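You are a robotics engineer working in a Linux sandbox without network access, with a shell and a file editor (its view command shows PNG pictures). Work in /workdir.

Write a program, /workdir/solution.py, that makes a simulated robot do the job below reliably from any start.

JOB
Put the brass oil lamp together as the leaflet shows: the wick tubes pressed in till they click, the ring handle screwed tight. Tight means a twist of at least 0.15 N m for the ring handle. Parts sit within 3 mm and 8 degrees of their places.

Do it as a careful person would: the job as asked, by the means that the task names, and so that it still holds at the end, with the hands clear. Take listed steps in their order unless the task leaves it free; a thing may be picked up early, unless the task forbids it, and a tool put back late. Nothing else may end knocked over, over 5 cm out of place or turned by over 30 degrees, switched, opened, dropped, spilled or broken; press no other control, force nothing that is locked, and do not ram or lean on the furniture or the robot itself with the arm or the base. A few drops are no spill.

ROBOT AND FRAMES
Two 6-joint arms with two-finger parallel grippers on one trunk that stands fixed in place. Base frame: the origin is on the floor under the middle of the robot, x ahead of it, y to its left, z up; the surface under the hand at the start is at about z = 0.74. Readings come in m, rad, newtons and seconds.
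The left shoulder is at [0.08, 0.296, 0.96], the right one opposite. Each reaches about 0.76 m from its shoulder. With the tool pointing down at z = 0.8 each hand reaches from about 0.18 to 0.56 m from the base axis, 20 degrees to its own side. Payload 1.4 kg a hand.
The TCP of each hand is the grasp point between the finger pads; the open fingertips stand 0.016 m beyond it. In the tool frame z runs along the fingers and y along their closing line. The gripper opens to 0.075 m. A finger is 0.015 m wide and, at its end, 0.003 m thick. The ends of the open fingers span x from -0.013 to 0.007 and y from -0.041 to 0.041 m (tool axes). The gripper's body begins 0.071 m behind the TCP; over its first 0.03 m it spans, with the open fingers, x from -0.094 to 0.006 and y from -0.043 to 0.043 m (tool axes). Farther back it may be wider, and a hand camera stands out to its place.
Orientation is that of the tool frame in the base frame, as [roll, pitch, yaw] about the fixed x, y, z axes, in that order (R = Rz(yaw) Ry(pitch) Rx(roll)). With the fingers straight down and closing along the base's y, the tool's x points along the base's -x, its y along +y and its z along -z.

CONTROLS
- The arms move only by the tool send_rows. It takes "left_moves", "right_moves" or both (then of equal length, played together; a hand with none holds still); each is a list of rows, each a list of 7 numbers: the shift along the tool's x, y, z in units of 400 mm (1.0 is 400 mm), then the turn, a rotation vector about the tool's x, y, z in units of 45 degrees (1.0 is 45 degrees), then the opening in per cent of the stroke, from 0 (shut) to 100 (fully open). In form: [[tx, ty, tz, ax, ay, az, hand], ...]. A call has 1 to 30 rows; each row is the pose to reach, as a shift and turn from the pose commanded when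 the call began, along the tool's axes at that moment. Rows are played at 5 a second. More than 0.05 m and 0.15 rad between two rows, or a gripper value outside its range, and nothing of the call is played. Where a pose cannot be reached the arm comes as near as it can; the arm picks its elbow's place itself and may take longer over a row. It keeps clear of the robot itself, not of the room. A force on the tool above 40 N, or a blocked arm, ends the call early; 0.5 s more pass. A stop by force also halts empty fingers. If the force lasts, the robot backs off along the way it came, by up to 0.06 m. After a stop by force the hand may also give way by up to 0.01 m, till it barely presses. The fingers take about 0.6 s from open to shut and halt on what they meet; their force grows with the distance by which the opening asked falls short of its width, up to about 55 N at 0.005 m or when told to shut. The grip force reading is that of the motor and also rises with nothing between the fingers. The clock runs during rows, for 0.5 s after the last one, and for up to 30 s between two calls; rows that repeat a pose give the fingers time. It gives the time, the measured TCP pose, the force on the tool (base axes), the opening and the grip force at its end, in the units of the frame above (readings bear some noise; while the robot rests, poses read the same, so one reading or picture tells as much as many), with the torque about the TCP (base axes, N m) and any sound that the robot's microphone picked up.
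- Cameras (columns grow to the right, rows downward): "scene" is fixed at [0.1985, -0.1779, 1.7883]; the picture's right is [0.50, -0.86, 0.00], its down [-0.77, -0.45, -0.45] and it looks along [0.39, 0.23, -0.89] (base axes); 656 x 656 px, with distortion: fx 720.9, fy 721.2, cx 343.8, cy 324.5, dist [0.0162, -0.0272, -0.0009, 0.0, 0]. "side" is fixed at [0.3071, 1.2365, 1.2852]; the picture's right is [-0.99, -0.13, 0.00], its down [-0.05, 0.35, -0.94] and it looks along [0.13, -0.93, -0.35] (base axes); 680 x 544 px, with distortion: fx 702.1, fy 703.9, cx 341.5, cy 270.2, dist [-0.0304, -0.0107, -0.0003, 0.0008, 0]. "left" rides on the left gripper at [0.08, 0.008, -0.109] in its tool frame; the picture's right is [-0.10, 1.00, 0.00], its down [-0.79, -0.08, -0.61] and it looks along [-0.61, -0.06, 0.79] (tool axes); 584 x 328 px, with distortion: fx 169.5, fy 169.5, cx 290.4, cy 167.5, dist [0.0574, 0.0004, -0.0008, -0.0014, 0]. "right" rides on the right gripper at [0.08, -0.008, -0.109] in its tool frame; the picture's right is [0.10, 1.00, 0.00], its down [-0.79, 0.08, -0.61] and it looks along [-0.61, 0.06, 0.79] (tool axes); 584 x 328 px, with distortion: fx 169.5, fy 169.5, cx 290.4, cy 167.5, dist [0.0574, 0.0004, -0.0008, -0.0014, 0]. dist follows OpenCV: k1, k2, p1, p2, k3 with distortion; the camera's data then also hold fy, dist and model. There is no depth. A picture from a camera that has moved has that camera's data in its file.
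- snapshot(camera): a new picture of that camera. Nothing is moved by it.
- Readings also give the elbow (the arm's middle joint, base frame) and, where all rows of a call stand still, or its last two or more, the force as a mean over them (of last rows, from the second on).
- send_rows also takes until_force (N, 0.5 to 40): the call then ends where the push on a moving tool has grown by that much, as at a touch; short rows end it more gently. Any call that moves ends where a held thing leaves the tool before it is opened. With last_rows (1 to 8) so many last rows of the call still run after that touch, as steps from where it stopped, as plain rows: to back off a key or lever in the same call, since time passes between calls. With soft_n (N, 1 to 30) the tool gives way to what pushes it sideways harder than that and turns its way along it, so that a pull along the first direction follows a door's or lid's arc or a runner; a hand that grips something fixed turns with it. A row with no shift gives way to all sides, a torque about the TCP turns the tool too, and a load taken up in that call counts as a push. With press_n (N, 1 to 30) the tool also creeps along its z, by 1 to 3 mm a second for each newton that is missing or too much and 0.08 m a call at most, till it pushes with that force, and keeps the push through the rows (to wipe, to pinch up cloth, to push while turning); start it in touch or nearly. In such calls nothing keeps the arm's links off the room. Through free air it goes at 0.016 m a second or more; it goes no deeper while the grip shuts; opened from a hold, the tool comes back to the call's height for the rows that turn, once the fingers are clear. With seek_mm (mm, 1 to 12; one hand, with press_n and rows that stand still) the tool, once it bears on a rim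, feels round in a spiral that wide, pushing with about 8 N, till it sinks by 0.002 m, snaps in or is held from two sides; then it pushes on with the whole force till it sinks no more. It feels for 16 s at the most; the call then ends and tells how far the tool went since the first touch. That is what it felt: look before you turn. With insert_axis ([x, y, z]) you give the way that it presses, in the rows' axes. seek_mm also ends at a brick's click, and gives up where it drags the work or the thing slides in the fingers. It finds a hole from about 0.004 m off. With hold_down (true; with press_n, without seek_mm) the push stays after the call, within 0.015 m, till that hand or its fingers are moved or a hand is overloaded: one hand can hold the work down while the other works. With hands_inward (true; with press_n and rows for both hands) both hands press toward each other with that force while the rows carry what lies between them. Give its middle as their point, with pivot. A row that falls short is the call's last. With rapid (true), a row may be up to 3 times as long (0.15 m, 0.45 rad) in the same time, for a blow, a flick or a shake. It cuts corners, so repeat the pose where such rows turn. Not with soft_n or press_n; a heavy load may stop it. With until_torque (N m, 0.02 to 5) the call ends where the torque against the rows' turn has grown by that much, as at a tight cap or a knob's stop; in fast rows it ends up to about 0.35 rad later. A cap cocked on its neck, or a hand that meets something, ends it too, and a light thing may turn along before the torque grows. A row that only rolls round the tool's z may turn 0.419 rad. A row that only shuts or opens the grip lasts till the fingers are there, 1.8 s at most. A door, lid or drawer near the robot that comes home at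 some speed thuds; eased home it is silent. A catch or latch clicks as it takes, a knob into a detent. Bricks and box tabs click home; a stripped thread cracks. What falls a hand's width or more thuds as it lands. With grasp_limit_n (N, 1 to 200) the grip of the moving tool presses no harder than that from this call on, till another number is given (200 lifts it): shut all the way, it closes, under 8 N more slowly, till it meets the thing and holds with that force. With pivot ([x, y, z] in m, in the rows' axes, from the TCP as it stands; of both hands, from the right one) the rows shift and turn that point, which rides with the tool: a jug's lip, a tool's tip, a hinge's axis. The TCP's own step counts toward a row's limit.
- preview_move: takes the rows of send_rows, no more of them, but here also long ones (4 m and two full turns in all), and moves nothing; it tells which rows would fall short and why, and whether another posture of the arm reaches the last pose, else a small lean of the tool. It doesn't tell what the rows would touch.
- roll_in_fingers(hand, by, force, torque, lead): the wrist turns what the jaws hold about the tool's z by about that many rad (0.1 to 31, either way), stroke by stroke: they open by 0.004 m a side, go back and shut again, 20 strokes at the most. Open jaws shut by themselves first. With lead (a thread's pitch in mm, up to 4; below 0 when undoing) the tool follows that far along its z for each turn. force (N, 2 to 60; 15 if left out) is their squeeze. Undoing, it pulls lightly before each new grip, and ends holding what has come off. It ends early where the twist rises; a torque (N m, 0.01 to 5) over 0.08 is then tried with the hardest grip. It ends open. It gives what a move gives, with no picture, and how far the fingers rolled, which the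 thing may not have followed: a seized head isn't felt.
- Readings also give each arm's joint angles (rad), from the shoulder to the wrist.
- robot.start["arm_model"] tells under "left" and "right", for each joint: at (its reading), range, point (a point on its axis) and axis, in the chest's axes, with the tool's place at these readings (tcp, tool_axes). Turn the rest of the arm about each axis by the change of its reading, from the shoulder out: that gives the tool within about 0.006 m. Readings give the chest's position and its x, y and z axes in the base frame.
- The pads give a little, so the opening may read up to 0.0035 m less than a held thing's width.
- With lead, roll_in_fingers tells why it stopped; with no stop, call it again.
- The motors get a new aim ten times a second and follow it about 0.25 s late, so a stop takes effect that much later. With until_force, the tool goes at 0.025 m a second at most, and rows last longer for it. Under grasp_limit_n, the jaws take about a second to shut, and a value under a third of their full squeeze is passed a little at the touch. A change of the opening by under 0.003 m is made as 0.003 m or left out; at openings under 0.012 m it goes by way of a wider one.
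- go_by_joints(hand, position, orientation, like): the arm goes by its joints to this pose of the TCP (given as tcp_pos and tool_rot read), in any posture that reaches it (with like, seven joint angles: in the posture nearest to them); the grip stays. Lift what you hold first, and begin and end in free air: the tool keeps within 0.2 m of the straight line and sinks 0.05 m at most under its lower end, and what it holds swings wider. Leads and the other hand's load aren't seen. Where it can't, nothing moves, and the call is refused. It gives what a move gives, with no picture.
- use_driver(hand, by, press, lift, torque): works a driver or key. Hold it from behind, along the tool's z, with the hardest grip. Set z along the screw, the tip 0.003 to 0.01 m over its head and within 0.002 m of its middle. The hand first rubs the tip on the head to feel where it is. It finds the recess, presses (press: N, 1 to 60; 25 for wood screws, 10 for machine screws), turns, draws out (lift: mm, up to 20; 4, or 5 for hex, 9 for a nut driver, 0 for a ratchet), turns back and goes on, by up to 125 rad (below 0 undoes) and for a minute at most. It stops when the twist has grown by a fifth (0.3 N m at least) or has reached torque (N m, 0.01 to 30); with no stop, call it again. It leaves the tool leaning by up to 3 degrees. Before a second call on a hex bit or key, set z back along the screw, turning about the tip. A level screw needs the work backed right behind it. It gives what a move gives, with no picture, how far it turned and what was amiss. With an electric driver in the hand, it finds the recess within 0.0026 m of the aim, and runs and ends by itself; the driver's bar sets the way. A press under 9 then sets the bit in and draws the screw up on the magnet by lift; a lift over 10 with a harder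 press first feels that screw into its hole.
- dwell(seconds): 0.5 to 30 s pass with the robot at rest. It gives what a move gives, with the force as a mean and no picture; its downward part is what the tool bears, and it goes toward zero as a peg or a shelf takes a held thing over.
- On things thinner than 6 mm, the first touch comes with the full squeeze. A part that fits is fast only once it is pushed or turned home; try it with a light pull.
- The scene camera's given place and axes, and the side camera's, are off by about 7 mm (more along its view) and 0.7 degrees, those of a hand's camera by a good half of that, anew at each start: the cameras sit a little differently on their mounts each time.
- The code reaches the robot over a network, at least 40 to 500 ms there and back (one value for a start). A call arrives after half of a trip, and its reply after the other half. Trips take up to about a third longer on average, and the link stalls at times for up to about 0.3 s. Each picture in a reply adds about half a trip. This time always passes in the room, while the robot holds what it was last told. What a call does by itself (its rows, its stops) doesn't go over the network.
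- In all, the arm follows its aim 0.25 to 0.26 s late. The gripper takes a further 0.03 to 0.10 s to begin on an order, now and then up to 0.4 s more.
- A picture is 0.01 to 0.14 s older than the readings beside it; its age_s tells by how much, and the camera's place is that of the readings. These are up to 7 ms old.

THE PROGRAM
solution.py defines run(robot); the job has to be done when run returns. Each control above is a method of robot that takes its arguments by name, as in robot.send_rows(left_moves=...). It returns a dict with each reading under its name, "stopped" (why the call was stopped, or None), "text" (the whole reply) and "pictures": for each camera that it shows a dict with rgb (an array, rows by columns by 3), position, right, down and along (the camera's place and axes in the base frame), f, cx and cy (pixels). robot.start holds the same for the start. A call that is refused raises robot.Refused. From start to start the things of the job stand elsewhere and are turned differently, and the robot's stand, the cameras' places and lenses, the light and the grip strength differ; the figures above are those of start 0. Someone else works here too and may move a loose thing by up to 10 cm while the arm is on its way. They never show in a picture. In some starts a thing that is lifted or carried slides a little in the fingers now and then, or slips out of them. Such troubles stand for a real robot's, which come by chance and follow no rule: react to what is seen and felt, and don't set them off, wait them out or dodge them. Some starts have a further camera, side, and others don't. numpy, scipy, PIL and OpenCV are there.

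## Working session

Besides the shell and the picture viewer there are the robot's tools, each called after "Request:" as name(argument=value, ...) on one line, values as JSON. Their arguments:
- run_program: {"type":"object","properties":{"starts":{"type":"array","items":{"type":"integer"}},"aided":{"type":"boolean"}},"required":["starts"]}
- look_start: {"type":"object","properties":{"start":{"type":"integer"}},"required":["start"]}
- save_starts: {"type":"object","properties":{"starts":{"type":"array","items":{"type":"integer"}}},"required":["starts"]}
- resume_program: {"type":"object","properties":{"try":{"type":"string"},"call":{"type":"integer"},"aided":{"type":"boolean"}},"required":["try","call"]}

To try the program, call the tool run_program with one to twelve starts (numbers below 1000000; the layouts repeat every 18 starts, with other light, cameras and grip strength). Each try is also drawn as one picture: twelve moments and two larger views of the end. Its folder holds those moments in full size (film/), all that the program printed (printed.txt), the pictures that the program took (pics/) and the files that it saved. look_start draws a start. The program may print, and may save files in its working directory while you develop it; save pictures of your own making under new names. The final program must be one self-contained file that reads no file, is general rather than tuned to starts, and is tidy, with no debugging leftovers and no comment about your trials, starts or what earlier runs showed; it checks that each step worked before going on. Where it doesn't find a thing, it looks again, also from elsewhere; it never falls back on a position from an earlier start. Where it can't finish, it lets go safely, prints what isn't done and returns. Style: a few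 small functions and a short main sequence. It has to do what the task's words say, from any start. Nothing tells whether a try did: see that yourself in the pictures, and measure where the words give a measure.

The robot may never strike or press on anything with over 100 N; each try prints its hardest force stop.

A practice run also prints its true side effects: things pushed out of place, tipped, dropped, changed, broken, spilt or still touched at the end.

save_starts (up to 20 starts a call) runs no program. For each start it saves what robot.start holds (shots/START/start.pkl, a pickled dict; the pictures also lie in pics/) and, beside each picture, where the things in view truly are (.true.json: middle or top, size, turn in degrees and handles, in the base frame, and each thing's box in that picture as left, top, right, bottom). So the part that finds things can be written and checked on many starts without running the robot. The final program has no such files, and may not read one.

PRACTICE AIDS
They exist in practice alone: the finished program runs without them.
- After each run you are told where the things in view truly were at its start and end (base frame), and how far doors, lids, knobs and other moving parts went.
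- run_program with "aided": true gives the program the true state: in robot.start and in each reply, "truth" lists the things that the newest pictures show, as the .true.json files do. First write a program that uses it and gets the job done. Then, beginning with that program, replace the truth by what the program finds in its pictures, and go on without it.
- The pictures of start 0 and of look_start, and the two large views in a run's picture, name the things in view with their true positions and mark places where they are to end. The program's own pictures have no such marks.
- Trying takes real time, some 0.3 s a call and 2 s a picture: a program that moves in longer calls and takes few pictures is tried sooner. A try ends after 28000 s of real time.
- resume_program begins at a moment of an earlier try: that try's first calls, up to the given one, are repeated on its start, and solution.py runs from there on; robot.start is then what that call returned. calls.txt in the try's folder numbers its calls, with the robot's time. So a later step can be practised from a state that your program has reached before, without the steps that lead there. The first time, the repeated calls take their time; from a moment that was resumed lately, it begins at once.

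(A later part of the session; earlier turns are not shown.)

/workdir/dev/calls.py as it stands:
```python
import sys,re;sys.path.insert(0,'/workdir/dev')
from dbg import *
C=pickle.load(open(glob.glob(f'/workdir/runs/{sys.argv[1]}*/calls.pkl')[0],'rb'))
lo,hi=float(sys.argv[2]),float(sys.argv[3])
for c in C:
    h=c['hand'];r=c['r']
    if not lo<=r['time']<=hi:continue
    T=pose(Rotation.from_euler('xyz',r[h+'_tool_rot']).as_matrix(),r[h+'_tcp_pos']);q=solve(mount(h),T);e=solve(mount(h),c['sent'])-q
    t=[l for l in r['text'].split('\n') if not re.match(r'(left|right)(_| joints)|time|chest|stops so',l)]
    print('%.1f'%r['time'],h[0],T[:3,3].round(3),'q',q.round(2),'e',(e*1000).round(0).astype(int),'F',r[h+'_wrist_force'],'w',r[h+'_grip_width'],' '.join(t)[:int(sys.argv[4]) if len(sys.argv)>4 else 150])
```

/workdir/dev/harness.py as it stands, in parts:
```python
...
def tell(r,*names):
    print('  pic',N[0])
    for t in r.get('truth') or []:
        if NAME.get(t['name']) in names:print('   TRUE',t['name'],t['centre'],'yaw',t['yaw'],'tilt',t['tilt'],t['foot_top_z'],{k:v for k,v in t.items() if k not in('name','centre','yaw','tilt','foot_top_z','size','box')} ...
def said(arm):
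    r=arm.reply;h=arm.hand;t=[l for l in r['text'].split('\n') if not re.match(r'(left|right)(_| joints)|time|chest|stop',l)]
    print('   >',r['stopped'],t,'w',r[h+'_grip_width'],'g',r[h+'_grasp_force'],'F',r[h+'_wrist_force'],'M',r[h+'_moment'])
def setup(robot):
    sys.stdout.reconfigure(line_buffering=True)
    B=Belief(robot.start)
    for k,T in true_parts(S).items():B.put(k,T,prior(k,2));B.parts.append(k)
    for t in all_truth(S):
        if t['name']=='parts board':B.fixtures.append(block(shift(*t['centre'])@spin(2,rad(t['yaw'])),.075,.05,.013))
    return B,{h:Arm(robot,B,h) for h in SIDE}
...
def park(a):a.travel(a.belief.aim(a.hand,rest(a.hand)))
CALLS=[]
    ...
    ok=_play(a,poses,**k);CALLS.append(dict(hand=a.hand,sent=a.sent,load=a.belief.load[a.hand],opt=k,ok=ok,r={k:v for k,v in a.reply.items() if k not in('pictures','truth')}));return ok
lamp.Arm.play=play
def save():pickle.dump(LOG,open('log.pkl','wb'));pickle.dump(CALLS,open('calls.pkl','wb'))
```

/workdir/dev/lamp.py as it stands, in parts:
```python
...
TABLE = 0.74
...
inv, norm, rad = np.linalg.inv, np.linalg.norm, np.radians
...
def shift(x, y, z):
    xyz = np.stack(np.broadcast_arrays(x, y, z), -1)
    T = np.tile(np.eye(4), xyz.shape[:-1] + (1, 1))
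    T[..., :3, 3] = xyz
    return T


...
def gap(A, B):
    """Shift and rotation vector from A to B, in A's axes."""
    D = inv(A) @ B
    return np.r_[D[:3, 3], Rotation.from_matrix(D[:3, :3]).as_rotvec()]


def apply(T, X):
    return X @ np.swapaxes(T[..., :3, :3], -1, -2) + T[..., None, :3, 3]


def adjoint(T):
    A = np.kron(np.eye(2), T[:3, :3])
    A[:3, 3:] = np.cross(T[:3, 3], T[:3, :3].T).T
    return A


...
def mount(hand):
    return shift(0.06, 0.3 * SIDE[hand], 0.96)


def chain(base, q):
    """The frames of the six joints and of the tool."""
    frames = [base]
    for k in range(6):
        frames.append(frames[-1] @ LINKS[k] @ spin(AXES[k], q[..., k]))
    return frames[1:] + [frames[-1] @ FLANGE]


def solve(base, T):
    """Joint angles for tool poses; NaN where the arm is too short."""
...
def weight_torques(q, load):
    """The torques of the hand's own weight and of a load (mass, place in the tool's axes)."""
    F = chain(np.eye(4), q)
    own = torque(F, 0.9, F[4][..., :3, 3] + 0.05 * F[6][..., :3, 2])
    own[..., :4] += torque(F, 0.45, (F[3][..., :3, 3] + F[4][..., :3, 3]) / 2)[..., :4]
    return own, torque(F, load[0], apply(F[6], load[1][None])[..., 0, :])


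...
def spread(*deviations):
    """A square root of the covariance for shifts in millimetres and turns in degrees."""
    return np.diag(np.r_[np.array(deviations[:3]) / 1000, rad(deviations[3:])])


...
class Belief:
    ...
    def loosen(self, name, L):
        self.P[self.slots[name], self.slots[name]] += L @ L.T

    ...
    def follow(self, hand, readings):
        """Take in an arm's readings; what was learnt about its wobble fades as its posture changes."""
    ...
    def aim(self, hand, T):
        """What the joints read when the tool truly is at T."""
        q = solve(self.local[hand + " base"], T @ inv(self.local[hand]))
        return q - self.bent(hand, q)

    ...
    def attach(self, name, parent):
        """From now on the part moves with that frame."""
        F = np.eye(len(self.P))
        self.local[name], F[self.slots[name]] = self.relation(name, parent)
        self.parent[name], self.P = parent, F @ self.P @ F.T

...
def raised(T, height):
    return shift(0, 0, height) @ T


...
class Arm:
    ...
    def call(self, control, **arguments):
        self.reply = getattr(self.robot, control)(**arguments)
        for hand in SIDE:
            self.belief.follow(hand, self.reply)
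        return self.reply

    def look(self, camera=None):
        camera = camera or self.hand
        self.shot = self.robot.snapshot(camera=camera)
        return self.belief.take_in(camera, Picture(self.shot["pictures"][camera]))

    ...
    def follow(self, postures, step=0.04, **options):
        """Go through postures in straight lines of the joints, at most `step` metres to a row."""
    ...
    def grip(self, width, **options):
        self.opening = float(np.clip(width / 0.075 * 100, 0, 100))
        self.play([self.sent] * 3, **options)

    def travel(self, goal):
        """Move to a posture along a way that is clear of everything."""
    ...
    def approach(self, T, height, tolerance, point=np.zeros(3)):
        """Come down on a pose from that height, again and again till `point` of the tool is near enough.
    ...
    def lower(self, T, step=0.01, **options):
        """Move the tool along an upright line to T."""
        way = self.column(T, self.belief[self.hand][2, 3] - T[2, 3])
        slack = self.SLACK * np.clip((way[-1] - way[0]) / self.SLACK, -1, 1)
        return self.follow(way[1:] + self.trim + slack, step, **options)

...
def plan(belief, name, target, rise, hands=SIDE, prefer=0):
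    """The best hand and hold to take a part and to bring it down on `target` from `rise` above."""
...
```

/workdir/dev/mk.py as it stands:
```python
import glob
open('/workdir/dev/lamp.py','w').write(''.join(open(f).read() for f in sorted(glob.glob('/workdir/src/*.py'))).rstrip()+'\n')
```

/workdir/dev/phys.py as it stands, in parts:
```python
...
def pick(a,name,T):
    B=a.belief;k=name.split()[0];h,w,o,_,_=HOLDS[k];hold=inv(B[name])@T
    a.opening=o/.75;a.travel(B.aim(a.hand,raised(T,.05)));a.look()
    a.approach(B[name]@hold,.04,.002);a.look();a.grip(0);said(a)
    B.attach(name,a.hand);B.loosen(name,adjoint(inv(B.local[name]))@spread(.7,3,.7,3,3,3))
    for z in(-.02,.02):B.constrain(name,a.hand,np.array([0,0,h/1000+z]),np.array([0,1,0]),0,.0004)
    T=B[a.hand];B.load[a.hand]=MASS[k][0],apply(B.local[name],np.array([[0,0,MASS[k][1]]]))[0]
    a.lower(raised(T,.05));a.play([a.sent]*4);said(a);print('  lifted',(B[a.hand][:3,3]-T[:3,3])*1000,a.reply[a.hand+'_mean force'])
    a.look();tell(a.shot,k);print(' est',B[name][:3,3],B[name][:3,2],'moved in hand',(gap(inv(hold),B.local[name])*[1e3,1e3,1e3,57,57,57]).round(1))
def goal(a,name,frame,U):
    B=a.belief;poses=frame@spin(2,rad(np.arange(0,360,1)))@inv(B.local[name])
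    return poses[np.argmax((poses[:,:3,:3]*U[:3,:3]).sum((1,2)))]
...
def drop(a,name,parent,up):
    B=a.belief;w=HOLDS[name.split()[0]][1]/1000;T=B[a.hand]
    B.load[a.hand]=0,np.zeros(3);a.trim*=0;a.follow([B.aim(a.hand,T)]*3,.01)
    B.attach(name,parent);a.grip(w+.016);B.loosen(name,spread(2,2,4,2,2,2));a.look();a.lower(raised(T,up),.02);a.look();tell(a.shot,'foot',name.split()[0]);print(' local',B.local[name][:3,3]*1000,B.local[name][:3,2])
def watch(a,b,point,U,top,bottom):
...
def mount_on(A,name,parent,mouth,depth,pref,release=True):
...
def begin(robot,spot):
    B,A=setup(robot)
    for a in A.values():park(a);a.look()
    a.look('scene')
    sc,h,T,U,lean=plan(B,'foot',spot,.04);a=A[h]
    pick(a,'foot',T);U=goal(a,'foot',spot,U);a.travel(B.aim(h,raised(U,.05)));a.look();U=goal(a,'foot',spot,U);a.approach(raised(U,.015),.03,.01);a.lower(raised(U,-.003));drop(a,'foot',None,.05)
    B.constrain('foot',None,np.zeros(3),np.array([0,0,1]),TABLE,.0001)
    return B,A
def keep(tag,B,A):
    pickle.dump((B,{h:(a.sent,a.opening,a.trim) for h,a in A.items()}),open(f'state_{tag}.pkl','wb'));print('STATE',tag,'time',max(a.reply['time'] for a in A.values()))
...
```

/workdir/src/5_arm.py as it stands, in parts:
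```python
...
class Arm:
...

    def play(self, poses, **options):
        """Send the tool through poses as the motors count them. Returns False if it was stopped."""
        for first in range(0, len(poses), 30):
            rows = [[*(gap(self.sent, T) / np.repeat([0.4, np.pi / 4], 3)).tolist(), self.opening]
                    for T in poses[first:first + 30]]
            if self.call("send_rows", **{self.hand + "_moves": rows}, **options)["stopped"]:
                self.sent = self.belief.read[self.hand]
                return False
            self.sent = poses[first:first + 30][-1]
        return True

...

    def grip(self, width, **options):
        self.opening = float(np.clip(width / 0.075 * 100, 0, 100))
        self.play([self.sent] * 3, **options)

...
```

```bash
cd /workdir; python dev/calls.py 014 0 100 | cut -c1-260
```

```text
2.3 l [0.243 0.441 1.   ] q [ 0.63  0.01  1.74  1.39  0.   -0.13] e [ 5 -7  9  3 -1 -3] F [1.4, 1.0, 0.6] w 0.0751 
5.3 r [ 0.241 -0.437  0.997] q [-0.62  0.    1.76  1.39 -0.    0.13] e [-12  -5 -10   4   3   6] F [-0.6, 1.7, -1.0] w 0.0751 
11.6 l [0.563 0.064 0.967] q [-0.44  0.64  1.16  0.62 -0.03 -0.12] e [-2 13 -9 -7  8  6] F [-6.9, 2.5, -1.6] w 0.0449 
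14.7 l [0.564 0.06  0.924] q [-0.45  0.65  1.3   0.45 -0.01 -0.1 ] e [ -1  11  14 -14   3   3] F [-0.3, 0.1, 1.0] w 0.0449 
17.4 l [0.565 0.06  0.923] q [-0.45  0.66  1.31  0.44 -0.01 -0.1 ] e [-2 10  9 -5 -1  3] F [1.2, -0.4, 3.0] w 0.0075 
23.2 l [0.549 0.071 0.925] q [-0.44  0.69  1.18  0.66 -0.01 -0.11] e [0 0 0 0 0 0] F [0.6, 0.0, -7.0] w 0.0075 stopped in row 22 (left hand): the arm was blocked; the commanded pose is now the measured one
24.9 l [0.55  0.071 0.925] q [-0.44  0.69  1.18  0.66 -0.01 -0.11] e [0 0 1 0 0 0] F [1.8, -0.8, -8.1] w 0.0078 
30.8 l [ 0.317 -0.004  0.974] q [-0.84  0.1   1.81  0.66 -0.21 -0.58] e [   9   -7 -108  -13  -46   14] F [6.4, -5.5, -11.0] w 0.0078 
33.8 l [ 0.322 -0.007  0.943] q [-0.84  0.13  1.91  0.51 -0.2  -0.58] e [  5  -4 -83 -29 -55  21] F [1.3, 0.7, -11.2] w 0.0078 
36.2 l [ 0.313 -0.008  0.94 ] q [-0.83  0.16  1.87  0.58 -0.26 -0.55] e [  3   2 -82  -3 -66  36] F [-1.7, 1.8, -10.6] w 0.0078 
37.7 l [ 0.317 -0.009  0.924] q [-0.83  0.19  1.89  0.53 -0.26 -0.56] e [  0  -2 -61 -14 -73  37] F [-1.8, 2.5, -9.8] w 0.0078 
39.8 l [ 0.317 -0.007  0.923] q [-0.83  0.18  1.92  0.51 -0.25 -0.56] e [  0  15 -25  32 -11   6] F [0.5, -0.8, -1.0] w 0.0078 
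41.5 l [ 0.326 -0.013  0.93 ] q [-0.83  0.17  1.92  0.46 -0.24 -0.57] e [ -1  21 -23  77 -23  16] F [-0.3, -0.4, -1.2] w 0.0238 
44.2 l [ 0.329 -0.013  0.991] q [-0.83  0.1   1.78  0.62 -0.21 -0.58] e [  8  45 -49 116 -47  24] F [0.0, 1.5, -3.0] w 0.0238 
49.5 l [0.258 0.438 0.977] q [ 0.64 -0.05  1.87  1.22 -0.1  -0.2 ] e [-26  25 -98 147 131  28] F [1.3, 0.9, -0.8] w 0.0238 
51.0 r [ 0.24  -0.43   0.995] q [-0.6   0.01  1.76  1.41  0.    0.13] e [-5  1 -3 12  3  6] F [-0.4, 0.6, 1.2] w 0.0751 
54.5 l [0.574 0.235 0.892] q [ 0.12  0.9   1.08  1.01 -0.56  1.51] e [ 12  31  50  60  69 -18] F [-4.2, -0.6, -0.5] w 0.0516 
57.7 l [0.581 0.23  0.837] q [ 0.11  1.01  1.1   0.89 -0.57  1.52] e [ 20   1 120  23  67 -22] F [-1.6, 0.2, 0.8] w 0.0516 
60.4 l [0.549 0.241 0.81 ] q [ 0.13  1.    1.2   0.91 -0.51  1.49] e [ 25   7 109  29  74 -18] F [-2.8, 0.5, 1.6] w 0.0516 
63.1 l [0.546 0.247 0.806] q [ 0.13  1.    1.21  0.92 -0.5   1.49] e [ 25   7 112  26  71 -23] F [-0.7, -1.2, 1.7] w 0.0516 
65.6 l [0.546 0.246 0.806] q [ 0.13  1.    1.21  0.92 -0.5   1.49] e [ 25   7 111  26  73 -24] F [0.6, 0.1, 1.8] w 0.029 
68.0 l [0.542 0.249 0.859] q [ 0.14  0.91  1.16  1.06 -0.51  1.49] e [ 20 -15  68  49  57 -23] F [0.7, -0.3, -2.9] w 0.029 
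69.7 l [0.542 0.25  0.859] q [ 0.14  0.91  1.16  1.06 -0.51  1.49] e [ 20 -16  70  48  57 -22] F [0.6, -0.7, -2.0] w 0.029 
75.5 l [ 0.314 -0.011  1.053] q [-0.59  0.15  1.58  1.08 -0.48  1.76] e [  7  69 -57 115 -40   7] F [4.3, -2.6, 1.6] w 0.029 
80.9 r [ 0.33  -0.038  0.879] q [ 0.3   0.92  1.68  1.28  1.21 -1.29] e [-3  1  3 -9  4 -2] F [0.3, -0.2, 1.4] w 0.0 
84.1 l [0.31  0.018 0.988] q [-0.56  0.17  1.76  1.03 -0.42  1.74] e [ -4  61 -17  96 -20  10] F [0.1, -0.2, 1.1] w 0.029 
86.5 l [ 0.307 -0.002  1.005] q [-0.59  0.22  1.65  1.09 -0.48  1.77] e [ -2  64 -17  91 -27   9] F [0.4, 0.5, 0.2] w 0.029 
89.0 l [ 0.308 -0.005  1.007] q [-0.59  0.23  1.64  1.1  -0.49  1.77] e [ -4  62 -16  91 -27  11] F [1.1, -0.4, 0.4] w 0.029 
91.5 l [ 0.308 -0.007  1.007] q [-0.59  0.23  1.64  1.1  -0.5   1.78] e [ -2  62 -16  95 -28   4] F [0.0, 0.4, -0.1] w 0.029 
95.5 l [ 0.306 -0.005  1.007] q [-0.58  0.22  1.65  1.09 -0.51  1.77] e [ -3  67 -25  98 -24   7] F [1.4, 0.7, 0.7] w 0.029 
98.0 l [ 0.307 -0.004  1.008] q [-0.58  0.23  1.64  1.1  -0.5   1.77] e [ -4  67 -20  90 -29   5] F [-0.2, 0.2, 0.3] w 0.029 
```

```bash
cd /workdir
cat > solution.py <<'E'
import sys;sys.path.insert(0,'/workdir/dev')
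from phys import *
def show(a,tag=''):
    r=a.reply;h=a.hand;print(tag,'t',r['time'],B_[0][h][:3,3].round(4),'e',((solve(mount(h),a.sent)-a.joints)*1000).round(0),'d',(gap(a.belief.read[h],a.sent)*[1e3,1e3,1e3,1,1,1]).round(2),r[h+'_wrist_force'],r['stopped'])
def sync(a,T):
    t=a.reply['time'];a.call('go_by_joints',hand=a.hand,position=T[:3,3].tolist(),orientation=Rotation.from_matrix(T[:3,:3]).as_euler('xyz').tolist());a.sent=T;show(a,'sync');said(a)
B_=[0]
def run(robot):
  try:
    B,A=setup(robot);B_[0]=B
    for a in A.values():park(a);a.look()
    a.look('scene');spot=shift(.31,0,TABLE);name='foot'
    sc,h,T,U,lean=plan(B,'foot',spot,.04);a=A[h];hold=inv(B[name])@T;print(lean)
    a.opening=60;a.travel(B.aim(a.hand,raised(T,.05)));a.look();show(a);sync(a,a.sent);sync(a,a.sent)
    a.approach(B[name]@hold,.04,.002);a.look();a.grip(0);show(a);sync(a,a.sent)
    B.attach(name,a.hand);B.loosen(name,adjoint(inv(B.local[name]))@spread(.7,3,.7,3,3,3));T=B[h];c=apply(B.local[name],np.array([[0,0,.02]]))[0]
    for m in(.2,.4,.6,.8,1.,1.1,1.2):
        B.load[h]=m,c;ok=a.follow([B.aim(h,T)],.02);show(a,m)
        if not ok:break
    if ok:
      for z in(.01,.02,.04):
        a.lower(raised(T,z),.02);show(a,z);a.look();tell(a.shot,'foot')
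      sync(a,a.sent)
      U=goal(a,'foot',spot,U);a.travel(B.aim(h,raised(U,.04)));show(a);a.look();tell(a.shot,'foot')
    else:
        sync(a,chain(mount(h),B.aim(h,raised(T,.02))-weight_torques(a.joints,B.load[h])[1]/a.STIFFNESS)[6])
  finally: save()
E

```

```text
(no output)
```

Request:
run_program(starts=[23,34], aided=true)

```text
start 23: the program ran to its end; ended at 30 s after 20 calls; force stops 0; side effects: lucerna foot is still touched; picture: runs/015_start23/film.png
truly, at the start (base frame, m): lamp foot middle [0.563, 0.068, 0.837], turned 41.0 degrees; lamp stem middle [0.547, 0.253, 0.775], turned 57.0 degrees; oil font middle [0.348, 0.276, 0.768], turned -158.0 degrees; font cover middle [0.554, -0.271, 0.753], turned -57.0 degrees; wick tube middle [0.47, 0.2, 0.749], turned -108.0 degrees; wick tube middle [0.39, 0.12, 0.749], turned -34.0 degrees; wick tube middle [0.434, 0.054, 0.749], turned 22.0 degrees; ring handle middle [0.6, -0.198, 0.755], turned -62.0 degrees; parts board middle [0.524, -0.147, 0.753], turned -64.0 degrees
truly, at the end (base frame, m): lamp foot middle [0.559, 0.071, 0.843], turned 41.0 degrees; lamp stem middle [0.547, 0.253, 0.775], turned 57.0 degrees; oil font middle [0.348, 0.276, 0.768], turned -158.0 degrees; font cover middle [0.554, -0.271, 0.753], turned -57.0 degrees; wick tube middle [0.47, 0.2, 0.749], turned -108.0 degrees; wick tube middle [0.39, 0.12, 0.749], turned -34.0 degrees; wick tube middle [0.434, 0.054, 0.749], turned 22.0 degrees; ring handle middle [0.6, -0.198, 0.755], turned -62.0 degrees; leaflet middle [0.803, 0.117, 0.873], turned -91.0 degrees; parts board middle [0.524, -0.147, 0.753], turned -64.0 degrees
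-40
 t 12.7 [0.5648 0.0731 0.9677] e [-2. 15. -1. -3. -7.  3.] d [ 3.85 -2.68  6.    0.01  0.01 -0.  ] [-6.7, 2.6, -2.1] None
sync t 14.6 [0.5648 0.0733 0.9677] e [-2. 17. -5.  0. -8.  2.] d [ 3.66 -2.84  6.07  0.01  0.01 -0.  ] [-2.4, 0.3, -0.1] None
   > None [] w 0.0449 g 0.1 F [-2.4, 0.3, -0.1] M [0.04, -0.02, 0.05]
sync t 15.7 [0.565  0.0735 0.9669] e [-2. 14. -3. -1. -8.  2.] d [ 3.19 -2.97  5.39  0.01  0.01 -0.  ] [-2.5, 0.9, 0.8] None
   > None [] w 0.0449 g 0.0 F [-2.5, 0.9, 0.8] M [0.02, 0.04, 0.03]
 t 20.6 [0.5625 0.069  0.9133] e [-3. 11.  5. -3. -5.  3.] d [ 5.62 -3.01  4.96  0.01  0.01 -0.  ] [-2.0, 2.4, 1.3] None
sync t 21.7 [0.5625 0.069  0.9133] e [-3. 11.  5. -3. -5.  3.] d [ 5.62 -3.01  4.96  0.01  0.01 -0.  ] [-2.9, 0.9, 0.2] None
   > None [] w 0.0075 g 50.9 F [-2.9, 0.9, 0.2] M [-0.09, 0.02, -0.05]
0.2 t 23.0 [0.5627 0.07   0.9139] e [ -1. -12.  -9. -28.  -1.  -3.] d [-15.55   0.75  -4.59  -0.    -0.05   0.  ] [-0.6, 0.4, -3.3] None
0.4 t 24.1 [0.5626 0.0698 0.9136] e [ -0. -27. -17. -57.  -2.  -3.] d [-31.51   2.78 -10.71  -0.01  -0.1    0.  ] [3.2, -0.9, -3.7] None
0.6 t 25.1 [0.5626 0.0702 0.9132] e [ -1. -41. -27. -86.  -1.  -5.] d [-47.96   4.32 -17.66  -0.01  -0.15   0.01] [-0.1, 0.1, -6.1] None
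0.8 t 26.2 [0.5624 0.0705 0.913 ] e [  -2.  -53.  -40. -111.    2.   -4.] d [-64.29   6.   -24.91  -0.02  -0.2    0.01] [3.7, -1.5, -5.0] None
1.0 t 27.3 [0.5621 0.0709 0.9123] e [  -2.  -69.  -46. -145.    2.   -5.] d [-80.95   7.79 -33.67  -0.03  -0.26   0.01] [-2.8, 1.9, -10.3] None
1.1 t 28.8 [0.5606 0.0711 0.9088] e [0. 0. 0. 0. 0. 0.] d [ 0. -0. -0.  0.  0.  0.] [2.0, -0.8, -1.3] stopped in row 1 (left hand): the arm was blocked; the commanded pose is now the measured one
sync t 30.0 [0.5595 0.0721 0.9184] e [  -1.  -89.  -73. -139.    0.   -4.] d [-95.69   9.88 -49.89  -0.03  -0.3    0.01] [-7.8, 3.7, -15.0] None
   > None [] w 0.0075 g 51.2 F [-7.8, 3.7, -15.0] M [-0.07, -0.14, -0.01]

start 34: the program ran to its end; ended at 24 s after 18 calls; force stops 0; side effects: lucerna foot is still touched; picture: runs/015_start34/film.png
truly, at the start (base frame, m): lamp foot middle [0.691, -0.226, 0.837], turned -98.0 degrees; lamp stem middle [0.467, -0.047, 0.775], turned 58.0 degrees; oil font middle [0.593, 0.15, 0.768], turned -39.0 degrees; font cover middle [0.53, -0.257, 0.753], turned 75.0 degrees; wick tube middle [0.453, -0.189, 0.749], turned -117.0 degrees; wick tube middle [0.512, -0.172, 0.749], turned -3.0 degrees; wick tube middle [0.413, -0.1, 0.749], turned -177.0 degrees; ring handle middle [0.511, -0.482, 0.748], turned 46.0 degrees; parts board middle [0.613, -0.419, 0.753], turned -104.0 degrees
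truly, at the end (base frame, m): lamp foot middle [0.691, -0.226, 0.837], turned -98.0 degrees; lamp stem middle [0.467, -0.047, 0.775], turned 58.0 degrees; oil font middle [0.593, 0.15, 0.768], turned -39.0 degrees; font cover middle [0.53, -0.257, 0.753], turned 75.0 degrees; wick tube middle [0.453, -0.189, 0.749], turned -117.0 degrees; wick tube middle [0.512, -0.172, 0.749], turned -3.0 degrees; wick tube middle [0.413, -0.1, 0.749], turned -177.0 degrees; ring handle middle [0.511, -0.482, 0.748], turned 46.0 degrees; leaflet middle [0.893, -0.154, 0.873], turned -97.0 degrees; parts board middle [0.613, -0.419, 0.753], turned -104.0 degrees
-60
 t 11.8 [ 0.6925 -0.233   0.965 ] e [ 4. 14. -9. -1.  6. -4.] d [ 3.67  4.18  3.71 -0.01  0.01  0.  ] [-6.8, -1.4, -2.0] None
sync t 13.0 [ 0.6929 -0.2319  0.9658] e [ 3. 13. -3. -4.  5. -4.] d [ 4.63  3.07  3.8  -0.01  0.01  0.  ] [-2.6, -0.5, 0.2] None
   > None [] w 0.045 g 0.1 F [-2.6, -0.5, 0.2] M [-0.01, 0.01, 0.01]
sync t 13.8 [ 0.6929 -0.2319  0.9658] e [ 3. 13. -3. -4.  5. -4.] d [ 4.63  3.07  3.8  -0.01  0.01  0.  ] [-3.1, -0.2, -0.2] None
   > None [] w 0.045 g 0.1 F [-3.1, -0.2, -0.2] M [-0.03, -0.01, 0.01]
 t 17.9 [ 0.694  -0.2271  0.9153] e [ 4. 11.  7. -4. -1. -5.] d [ 8.69  2.47  2.92 -0.    0.01  0.  ] [-3.1, 0.2, 0.5] None
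sync t 18.7 [ 0.694  -0.227   0.9153] e [ 4. 11.  7. -4. -1. -5.] d [ 8.7   2.37  2.93 -0.    0.01  0.  ] [-3.2, -1.3, 0.8] None
   > None [] w 0.0068 g 58.3 F [-3.2, -1.3, 0.8] M [0.0, 0.01, 0.11]
0.2 t 19.7 [ 0.6939 -0.2273  0.9151] e [  1. -16.  -8. -39.  -4.  -1.] d [-22.6    0.95  -3.48  -0.    -0.06   0.01] [-2.8, -0.1, -1.4] None
0.4 t 20.7 [ 0.6935 -0.228   0.9146] e [  2. -32. -18. -80.  -6.  -1.] d [-45.77   2.    -7.95  -0.    -0.13   0.02] [-4.7, -0.7, -4.7] None
0.6 t 21.7 [ 0.6935 -0.2284  0.9147] e [   2.  -48.  -25. -123.   -6.    1.] d [-68.43   2.8  -13.65  -0.01  -0.19   0.03] [-2.2, -0.6, -6.1] None
0.8 t 23.2 [ 0.6915 -0.2283  0.9109] e [0. 0. 0. 0. 0. 0.] d [ 0. -0. -0. -0. -0.  0.] [1.0, -0.1, -1.3] stopped in row 2 (right hand): the arm was blocked; the commanded pose is now the measured one
sync t 24.1 [ 0.6923 -0.2287  0.9156] e [   1.  -83.  -67. -115.   -6.    0.] d [-105.7     1.98  -31.31   -0.01   -0.26    0.04] [-3.4, -0.1, -13.8] None
   > None [] w 0.0068 g 58.0 F [-3.4, -0.1, -13.8] M [0.03, -0.3, -0.02]
```

```bash
cd /workdir
python - <<'E'
s=open('src/5_arm.py').read()
i=s.index('    def play(');j=s.index('    def grip(')
s=s[:i]+'''    def command(self, postures):
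        """The joint commands that hold these postures under the present load."""
        postures = np.array(postures)
        return postures - weight_torques(postures, self.belief.load[self.hand])[1] / self.STIFFNESS

    def goto(self, q):
        """Set the command outright."""
        self.sent = chain(mount(self.hand), q)[6]
        self.call("go_by_joints", hand=self.hand, position=self.sent[:3, 3].tolist(),
                  orientation=Rotation.from_matrix(self.sent[:3, :3]).as_euler("xyz").tolist())
        return not self.reply["stopped"]

    def relax(self):
        """Command the posture that the arm has, so that it pushes on nothing."""
        self.goto(self.command(self.joints))

    def play(self, poses, **options):
        """Send the tool through poses as the motors count them. Returns False if it was stopped."""
        for first in range(0, len(poses), 30):
            rows = [[*(gap(self.sent, T) / np.repeat([0.4, np.pi / 4], 3)).tolist(), self.opening]
                    for T in poses[first:first + 30]]
            if self.call("send_rows", **{self.hand + "_moves": rows}, **options)["stopped"]:
                self.relax()
                return False
            self.sent = poses[first:first + 30][-1]
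        return True

    def follow(self, postures, step=0.04, **options):
        """Go through postures in straight lines of the joints, at most `step` metres to a row."""
        way, heavy = [solve(mount(self.hand), self.sent)], self.belief.load[self.hand][0] > 0.7
        for q in self.command(postures):
            fine = chain(mount(self.hand), np.linspace(way[-1], q, 9))[6]
            moves = norm([gap(A, B).reshape(2, 3) for A, B in zip(fine, fine[1:])], axis=2) * [1, 1 / 3]
            way += list(np.linspace(way[-1], q, int(8 * moves.max() / (0.06 if heavy else step)) + 2)[1:])
        if heavy:  # rows count the sag under a heavy load as a blocked arm
            return all(self.goto(q) for q in way[1:])
        return self.play(chain(mount(self.hand), np.array(way[1:]))[6], **options)

'''+s[j:]
open('src/5_arm.py','w').write(s)
s=open('dev/harness.py').read()
s=s.replace("lamp.Arm.play=play\n","""lamp.Arm.play=play
_goto=lamp.Arm.goto
def goto(a,q):
    ok=_goto(a,q);CALLS.append(dict(hand=a.hand,sent=a.sent,load=a.belief.load[a.hand],opt='goto',ok=ok,r={k:v for k,v in a.reply.items() if k not in('pictures','truth')}));return ok
lamp.Arm.goto=goto
""")
open('dev/harness.py','w').write(s)
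s=open('dev/phys.py').read()
s=s.replace("a.play([a.sent]*4);said(a);print('  lifted',(B[a.hand][:3,3]-T[:3,3])*1000,a.reply[a.hand+'_mean force'])","a.call('dwell',seconds=.5);print('  lifted',(B[a.hand][:3,3]-T[:3,3])*1000,a.reply[a.hand+'_mean force'])")
s=s.replace("    B.load[a.hand]=0,np.zeros(3);a.trim*=0;a.follow([B.aim(a.hand,T)]*3,.01)\n","""    q=a.joints;m,c=B.load[a.hand]
    for k in(.5,0):B.load[a.hand]=m*k,c;a.goto(a.command(q))
    a.trim*=0;a.relax();T=B[a.hand]
""").replace("a.grip(w+.016)","a.grip(w+.028)")
open('dev/phys.py','w').write(s)
E
python dev/mk.py; cat > solution.py <<'E'
import sys;sys.path.insert(0,'/workdir/dev')
from phys import *
def run(robot):
  try:
    B,A=begin(robot,shift(.33,-.05 if S==34 else 0,TABLE))
    if S==34:return
    mount_on(A,'stem','foot',shift(0,0,.194),.159,25)
    mount_on(A,'font','foot',shift(0,0,.194),.089,0)
    for a in A.values():park(a)
    keep('font',B,A)
  finally: save()
E
```

```text
(no output)
```

Request:
run_program(starts=[34,23], aided=true)

```text
start 34: the program ran to its end; ended at 56 s after 57 calls; force stops 0; side effects: none; picture: runs/016_start34/film.png
truly, at the start (base frame, m): lamp foot middle [0.691, -0.226, 0.837], turned -98.0 degrees; lamp stem middle [0.467, -0.047, 0.775], turned 58.0 degrees; oil font middle [0.593, 0.15, 0.768], turned -39.0 degrees; font cover middle [0.53, -0.257, 0.753], turned 75.0 degrees; wick tube middle [0.453, -0.189, 0.749], turned -117.0 degrees; wick tube middle [0.512, -0.172, 0.749], turned -3.0 degrees; wick tube middle [0.413, -0.1, 0.749], turned -177.0 degrees; ring handle middle [0.511, -0.482, 0.748], turned 46.0 degrees; parts board middle [0.613, -0.419, 0.753], turned -104.0 degrees
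truly, at the end (base frame, m): lamp foot middle [0.335, -0.056, 0.837], turned -18.0 degrees; lamp stem middle [0.467, -0.047, 0.775], turned 58.0 degrees; oil font middle [0.593, 0.15, 0.768], turned -39.0 degrees; font cover middle [0.53, -0.257, 0.753], turned 75.0 degrees; wick tube middle [0.453, -0.189, 0.749], turned -117.0 degrees; wick tube middle [0.512, -0.172, 0.749], turned -3.0 degrees; wick tube middle [0.413, -0.1, 0.749], turned -177.0 degrees; ring handle middle [0.511, -0.482, 0.748], turned 46.0 degrees
   > None [] w 0.0064 g 57.8 F [-0.7, 0.3, 2.6] M [-0.03, 0.08, 0.03]
  lifted [-1.2038 -1.6039 32.2105] [-0.58, -0.26, -15.15]
  pic 6
   TRUE lamp foot [0.691, -0.226, 0.874] yaw -98.0 tilt 1 [0.777, 0.972] 
 est [ 0.6868 -0.2288  0.7721] [0.0335 0.0019 0.9994] moved in hand [-1.2 -3.2  1.6 -0.4  0.4  0.4]
  pic 9
   TRUE lamp foot [0.335, -0.056, 0.837] yaw -18.0 tilt 0 [0.74, 0.934] 
 local [332.0771 -49.4467 742.5266] [-0.0028 -0.0216  0.9998]

start 23: the program ran to its end; ended at 204 s after 120 calls; force stops 0; side effects: none; picture: runs/016_start23/film.png
truly, at the start (base frame, m): lamp foot middle [0.563, 0.068, 0.837], turned 41.0 degrees; lamp stem middle [0.547, 0.253, 0.775], turned 57.0 degrees; oil font middle [0.348, 0.276, 0.768], turned -158.0 degrees; font cover middle [0.554, -0.271, 0.753], turned -57.0 degrees; wick tube middle [0.47, 0.2, 0.749], turned -108.0 degrees; wick tube middle [0.39, 0.12, 0.749], turned -34.0 degrees; wick tube middle [0.434, 0.054, 0.749], turned 22.0 degrees; ring handle middle [0.6, -0.198, 0.755], turned -62.0 degrees; parts board middle [0.524, -0.147, 0.753], turned -64.0 degrees
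truly, at the end (base frame, m): lamp foot middle [0.334, 0.0, 0.837], turned -4.0 degrees; lamp stem middle [0.333, 0.0, 0.81], turned 46.0 degrees; oil font middle [0.349, 0.0, 0.873], turned 88.0 degrees; font cover middle [0.554, -0.271, 0.753], turned -57.0 degrees; wick tube middle [0.47, 0.2, 0.749], turned -108.0 degrees; wick tube middle [0.39, 0.12, 0.749], turned -34.0 degrees; wick tube middle [0.434, 0.054, 0.749], turned 22.0 degrees; ring handle middle [0.6, -0.198, 0.755], turned -62.0 degrees
ot [0.334, 0.0, 0.837] yaw -4.0 tilt 0 [0.74, 0.934] 
 local [332.0403  -4.1765 740.5799] [ 0.0032 -0.0197  0.9998]
===== stem -0.58 left 30
   > None [] w 0.0287 g 51.1 F [1.5, 1.6, 2.3] M [0.1, 0.07, -0.03]
  lifted [ 1.8562  0.0965 54.8134] [0.29, -0.01, -2.37]
  pic 12
   TRUE lamp stem [0.549, 0.251, 0.829] yaw 61.0 tilt 1 [0.794, 0.864] 
 est [0.5489 0.2557 0.7948] [-0.0056 -0.0262  0.9996] moved in hand [ 2.9  1.8  2.2  1.2 -1.9 -0.2]
  off [-0.9996 -1.0232  5.0583]
  off [1.1053 0.0236 4.8534]
   > None [] w 0.027 g 50.9 F [1.4, -0.3, 1.2] M [0.0, 0.07, -0.01]
  pic 19
   TRUE lamp foot [0.334, 0.0, 0.837] yaw -4.0 tilt 0 [0.74, 0.934] 
   TRUE lamp stem [0.334, 0.001, 0.96] yaw 47.0 tilt 3 [0.924, 0.995] 
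  off [ 0.3615 -0.4757 -8.5506]
   > None [] w 0.027 g 51.0 F [1.2, 1.4, 3.4] M [0.2, -0.05, 0.01]
  pic 21
   TRUE lamp stem [0.334, 0.0, 0.81] yaw 47.0 tilt 1 [0.775, 0.845] 
  off [   0.601    -1.057  -159.0183]
  pic 23
   TRUE lamp foot [0.334, 0.0, 0.837] yaw -4.0 tilt 0 [0.74, 0.934] 
   TRUE lamp stem [0.333, 0.0, 0.81] yaw 46.0 tilt 0 [0.775, 0.845] 
 local [ 0.0382 -1.0225 35.0396] [-0.0084  0.019   0.9998]
  pic 24
   TRUE lamp foot [0.334, 0.0, 0.837] yaw -4.0 tilt 0 [0.74, 0.934] 
   TRUE lamp stem [0.333, 0.0, 0.81] yaw 46.0 tilt 0 [0.775, 0.845] 
===== font -0.71 left -20
   > None [] w 0.0455 g 50.5 F [-1.7, 0.6, 5.6] M [0.0, 0.07, -0.03]
  lifted [ 3.3748  0.0613 54.9488] [0.26, 0.22, -3.67]
  pic 27
   TRUE oil font [0.354, 0.277, 0.821] yaw -159.0 tilt 1 [0.792, 0.851] 
 est [0.3584 0.2621 0.7944] [-0.0151  0.0216  0.9997] moved in hand [-1.4  1.6 -2.8  1.2  1.  -1.1]
  off [-0.831  -0.9819  3.3173]
  off [-0.7682 -0.4862  5.6225]
   > None [] w 0.0455 g 50.4 F [2.0, -2.8, -0.8] M [0.03, 0.03, 0.0]
  pic 34
   TRUE lamp foot [0.334, 0.0, 0.837] yaw -4.0 tilt 0 [0.74, 0.934] 
   TRUE oil font [0.348, 0.0, 0.946] yaw 88.0 tilt 0 [0.918, 0.975] 
  off [ -0.8108   0.1249 -14.8926]
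   > None [] w 0.0455 g 50.5 F [1.0, -2.3, 6.1] M [0.09, 0.17, -0.03]
  pic 36
   TRUE oil font [0.349, 0.0, 0.873] yaw 88.0 tilt 0 [0.845, 0.902] 
  off [ -0.6401   0.1142 -88.7724]
  pic 38
   TRUE lamp foot [0.334, 0.0, 0.837] yaw -4.0 tilt 0 [0.74, 0.934] 
   TRUE oil font [0.349, 0.0, 0.873] yaw 88.0 tilt 0 [0.845, 0.901] 
 local [ -0.5071   0.8245 105.9679] [ 0.0081 -0.0037  1.    ]
  pic 39
   TRUE lamp foot [0.334, 0.0, 0.837] yaw -4.0 tilt 0 [0.74, 0.934] 
   TRUE oil font [0.349, 0.0, 0.873] yaw 88.0 tilt 0 [0.845, 0.901] 
STATE font time 203.6
```

```bash
cd /workdir && ls && wc -l src/*.py dev/*.py && ls runs
```

```text
dev
pics
runs
shots
solution.py
src
start0
tmp
   123 src/0_geometry.py
   131 src/1_shapes.py
   141 src/2_vision.py
   192 src/3_filter.py
   130 src/5_arm.py
    69 src/6_plan.py
    10 dev/calls.py
    37 dev/dbg.py
    38 dev/harness.py
   113 dev/kin.py
   784 dev/lamp.py
     2 dev/mk.py
    10 dev/mont.py
    61 dev/phys.py
    24 dev/shapes.py
    97 dev/vis.py
  1962 total
002_start0
003_start0
003_start1
004_start0
005_start0
006_start13
006_start2
006_start9
008_start2
009_start3
009_start4
009_start5
010_start1
011_start1
012_start1
013_start5
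014_start23
015_start23
015_start34
016_start23
016_start34
```

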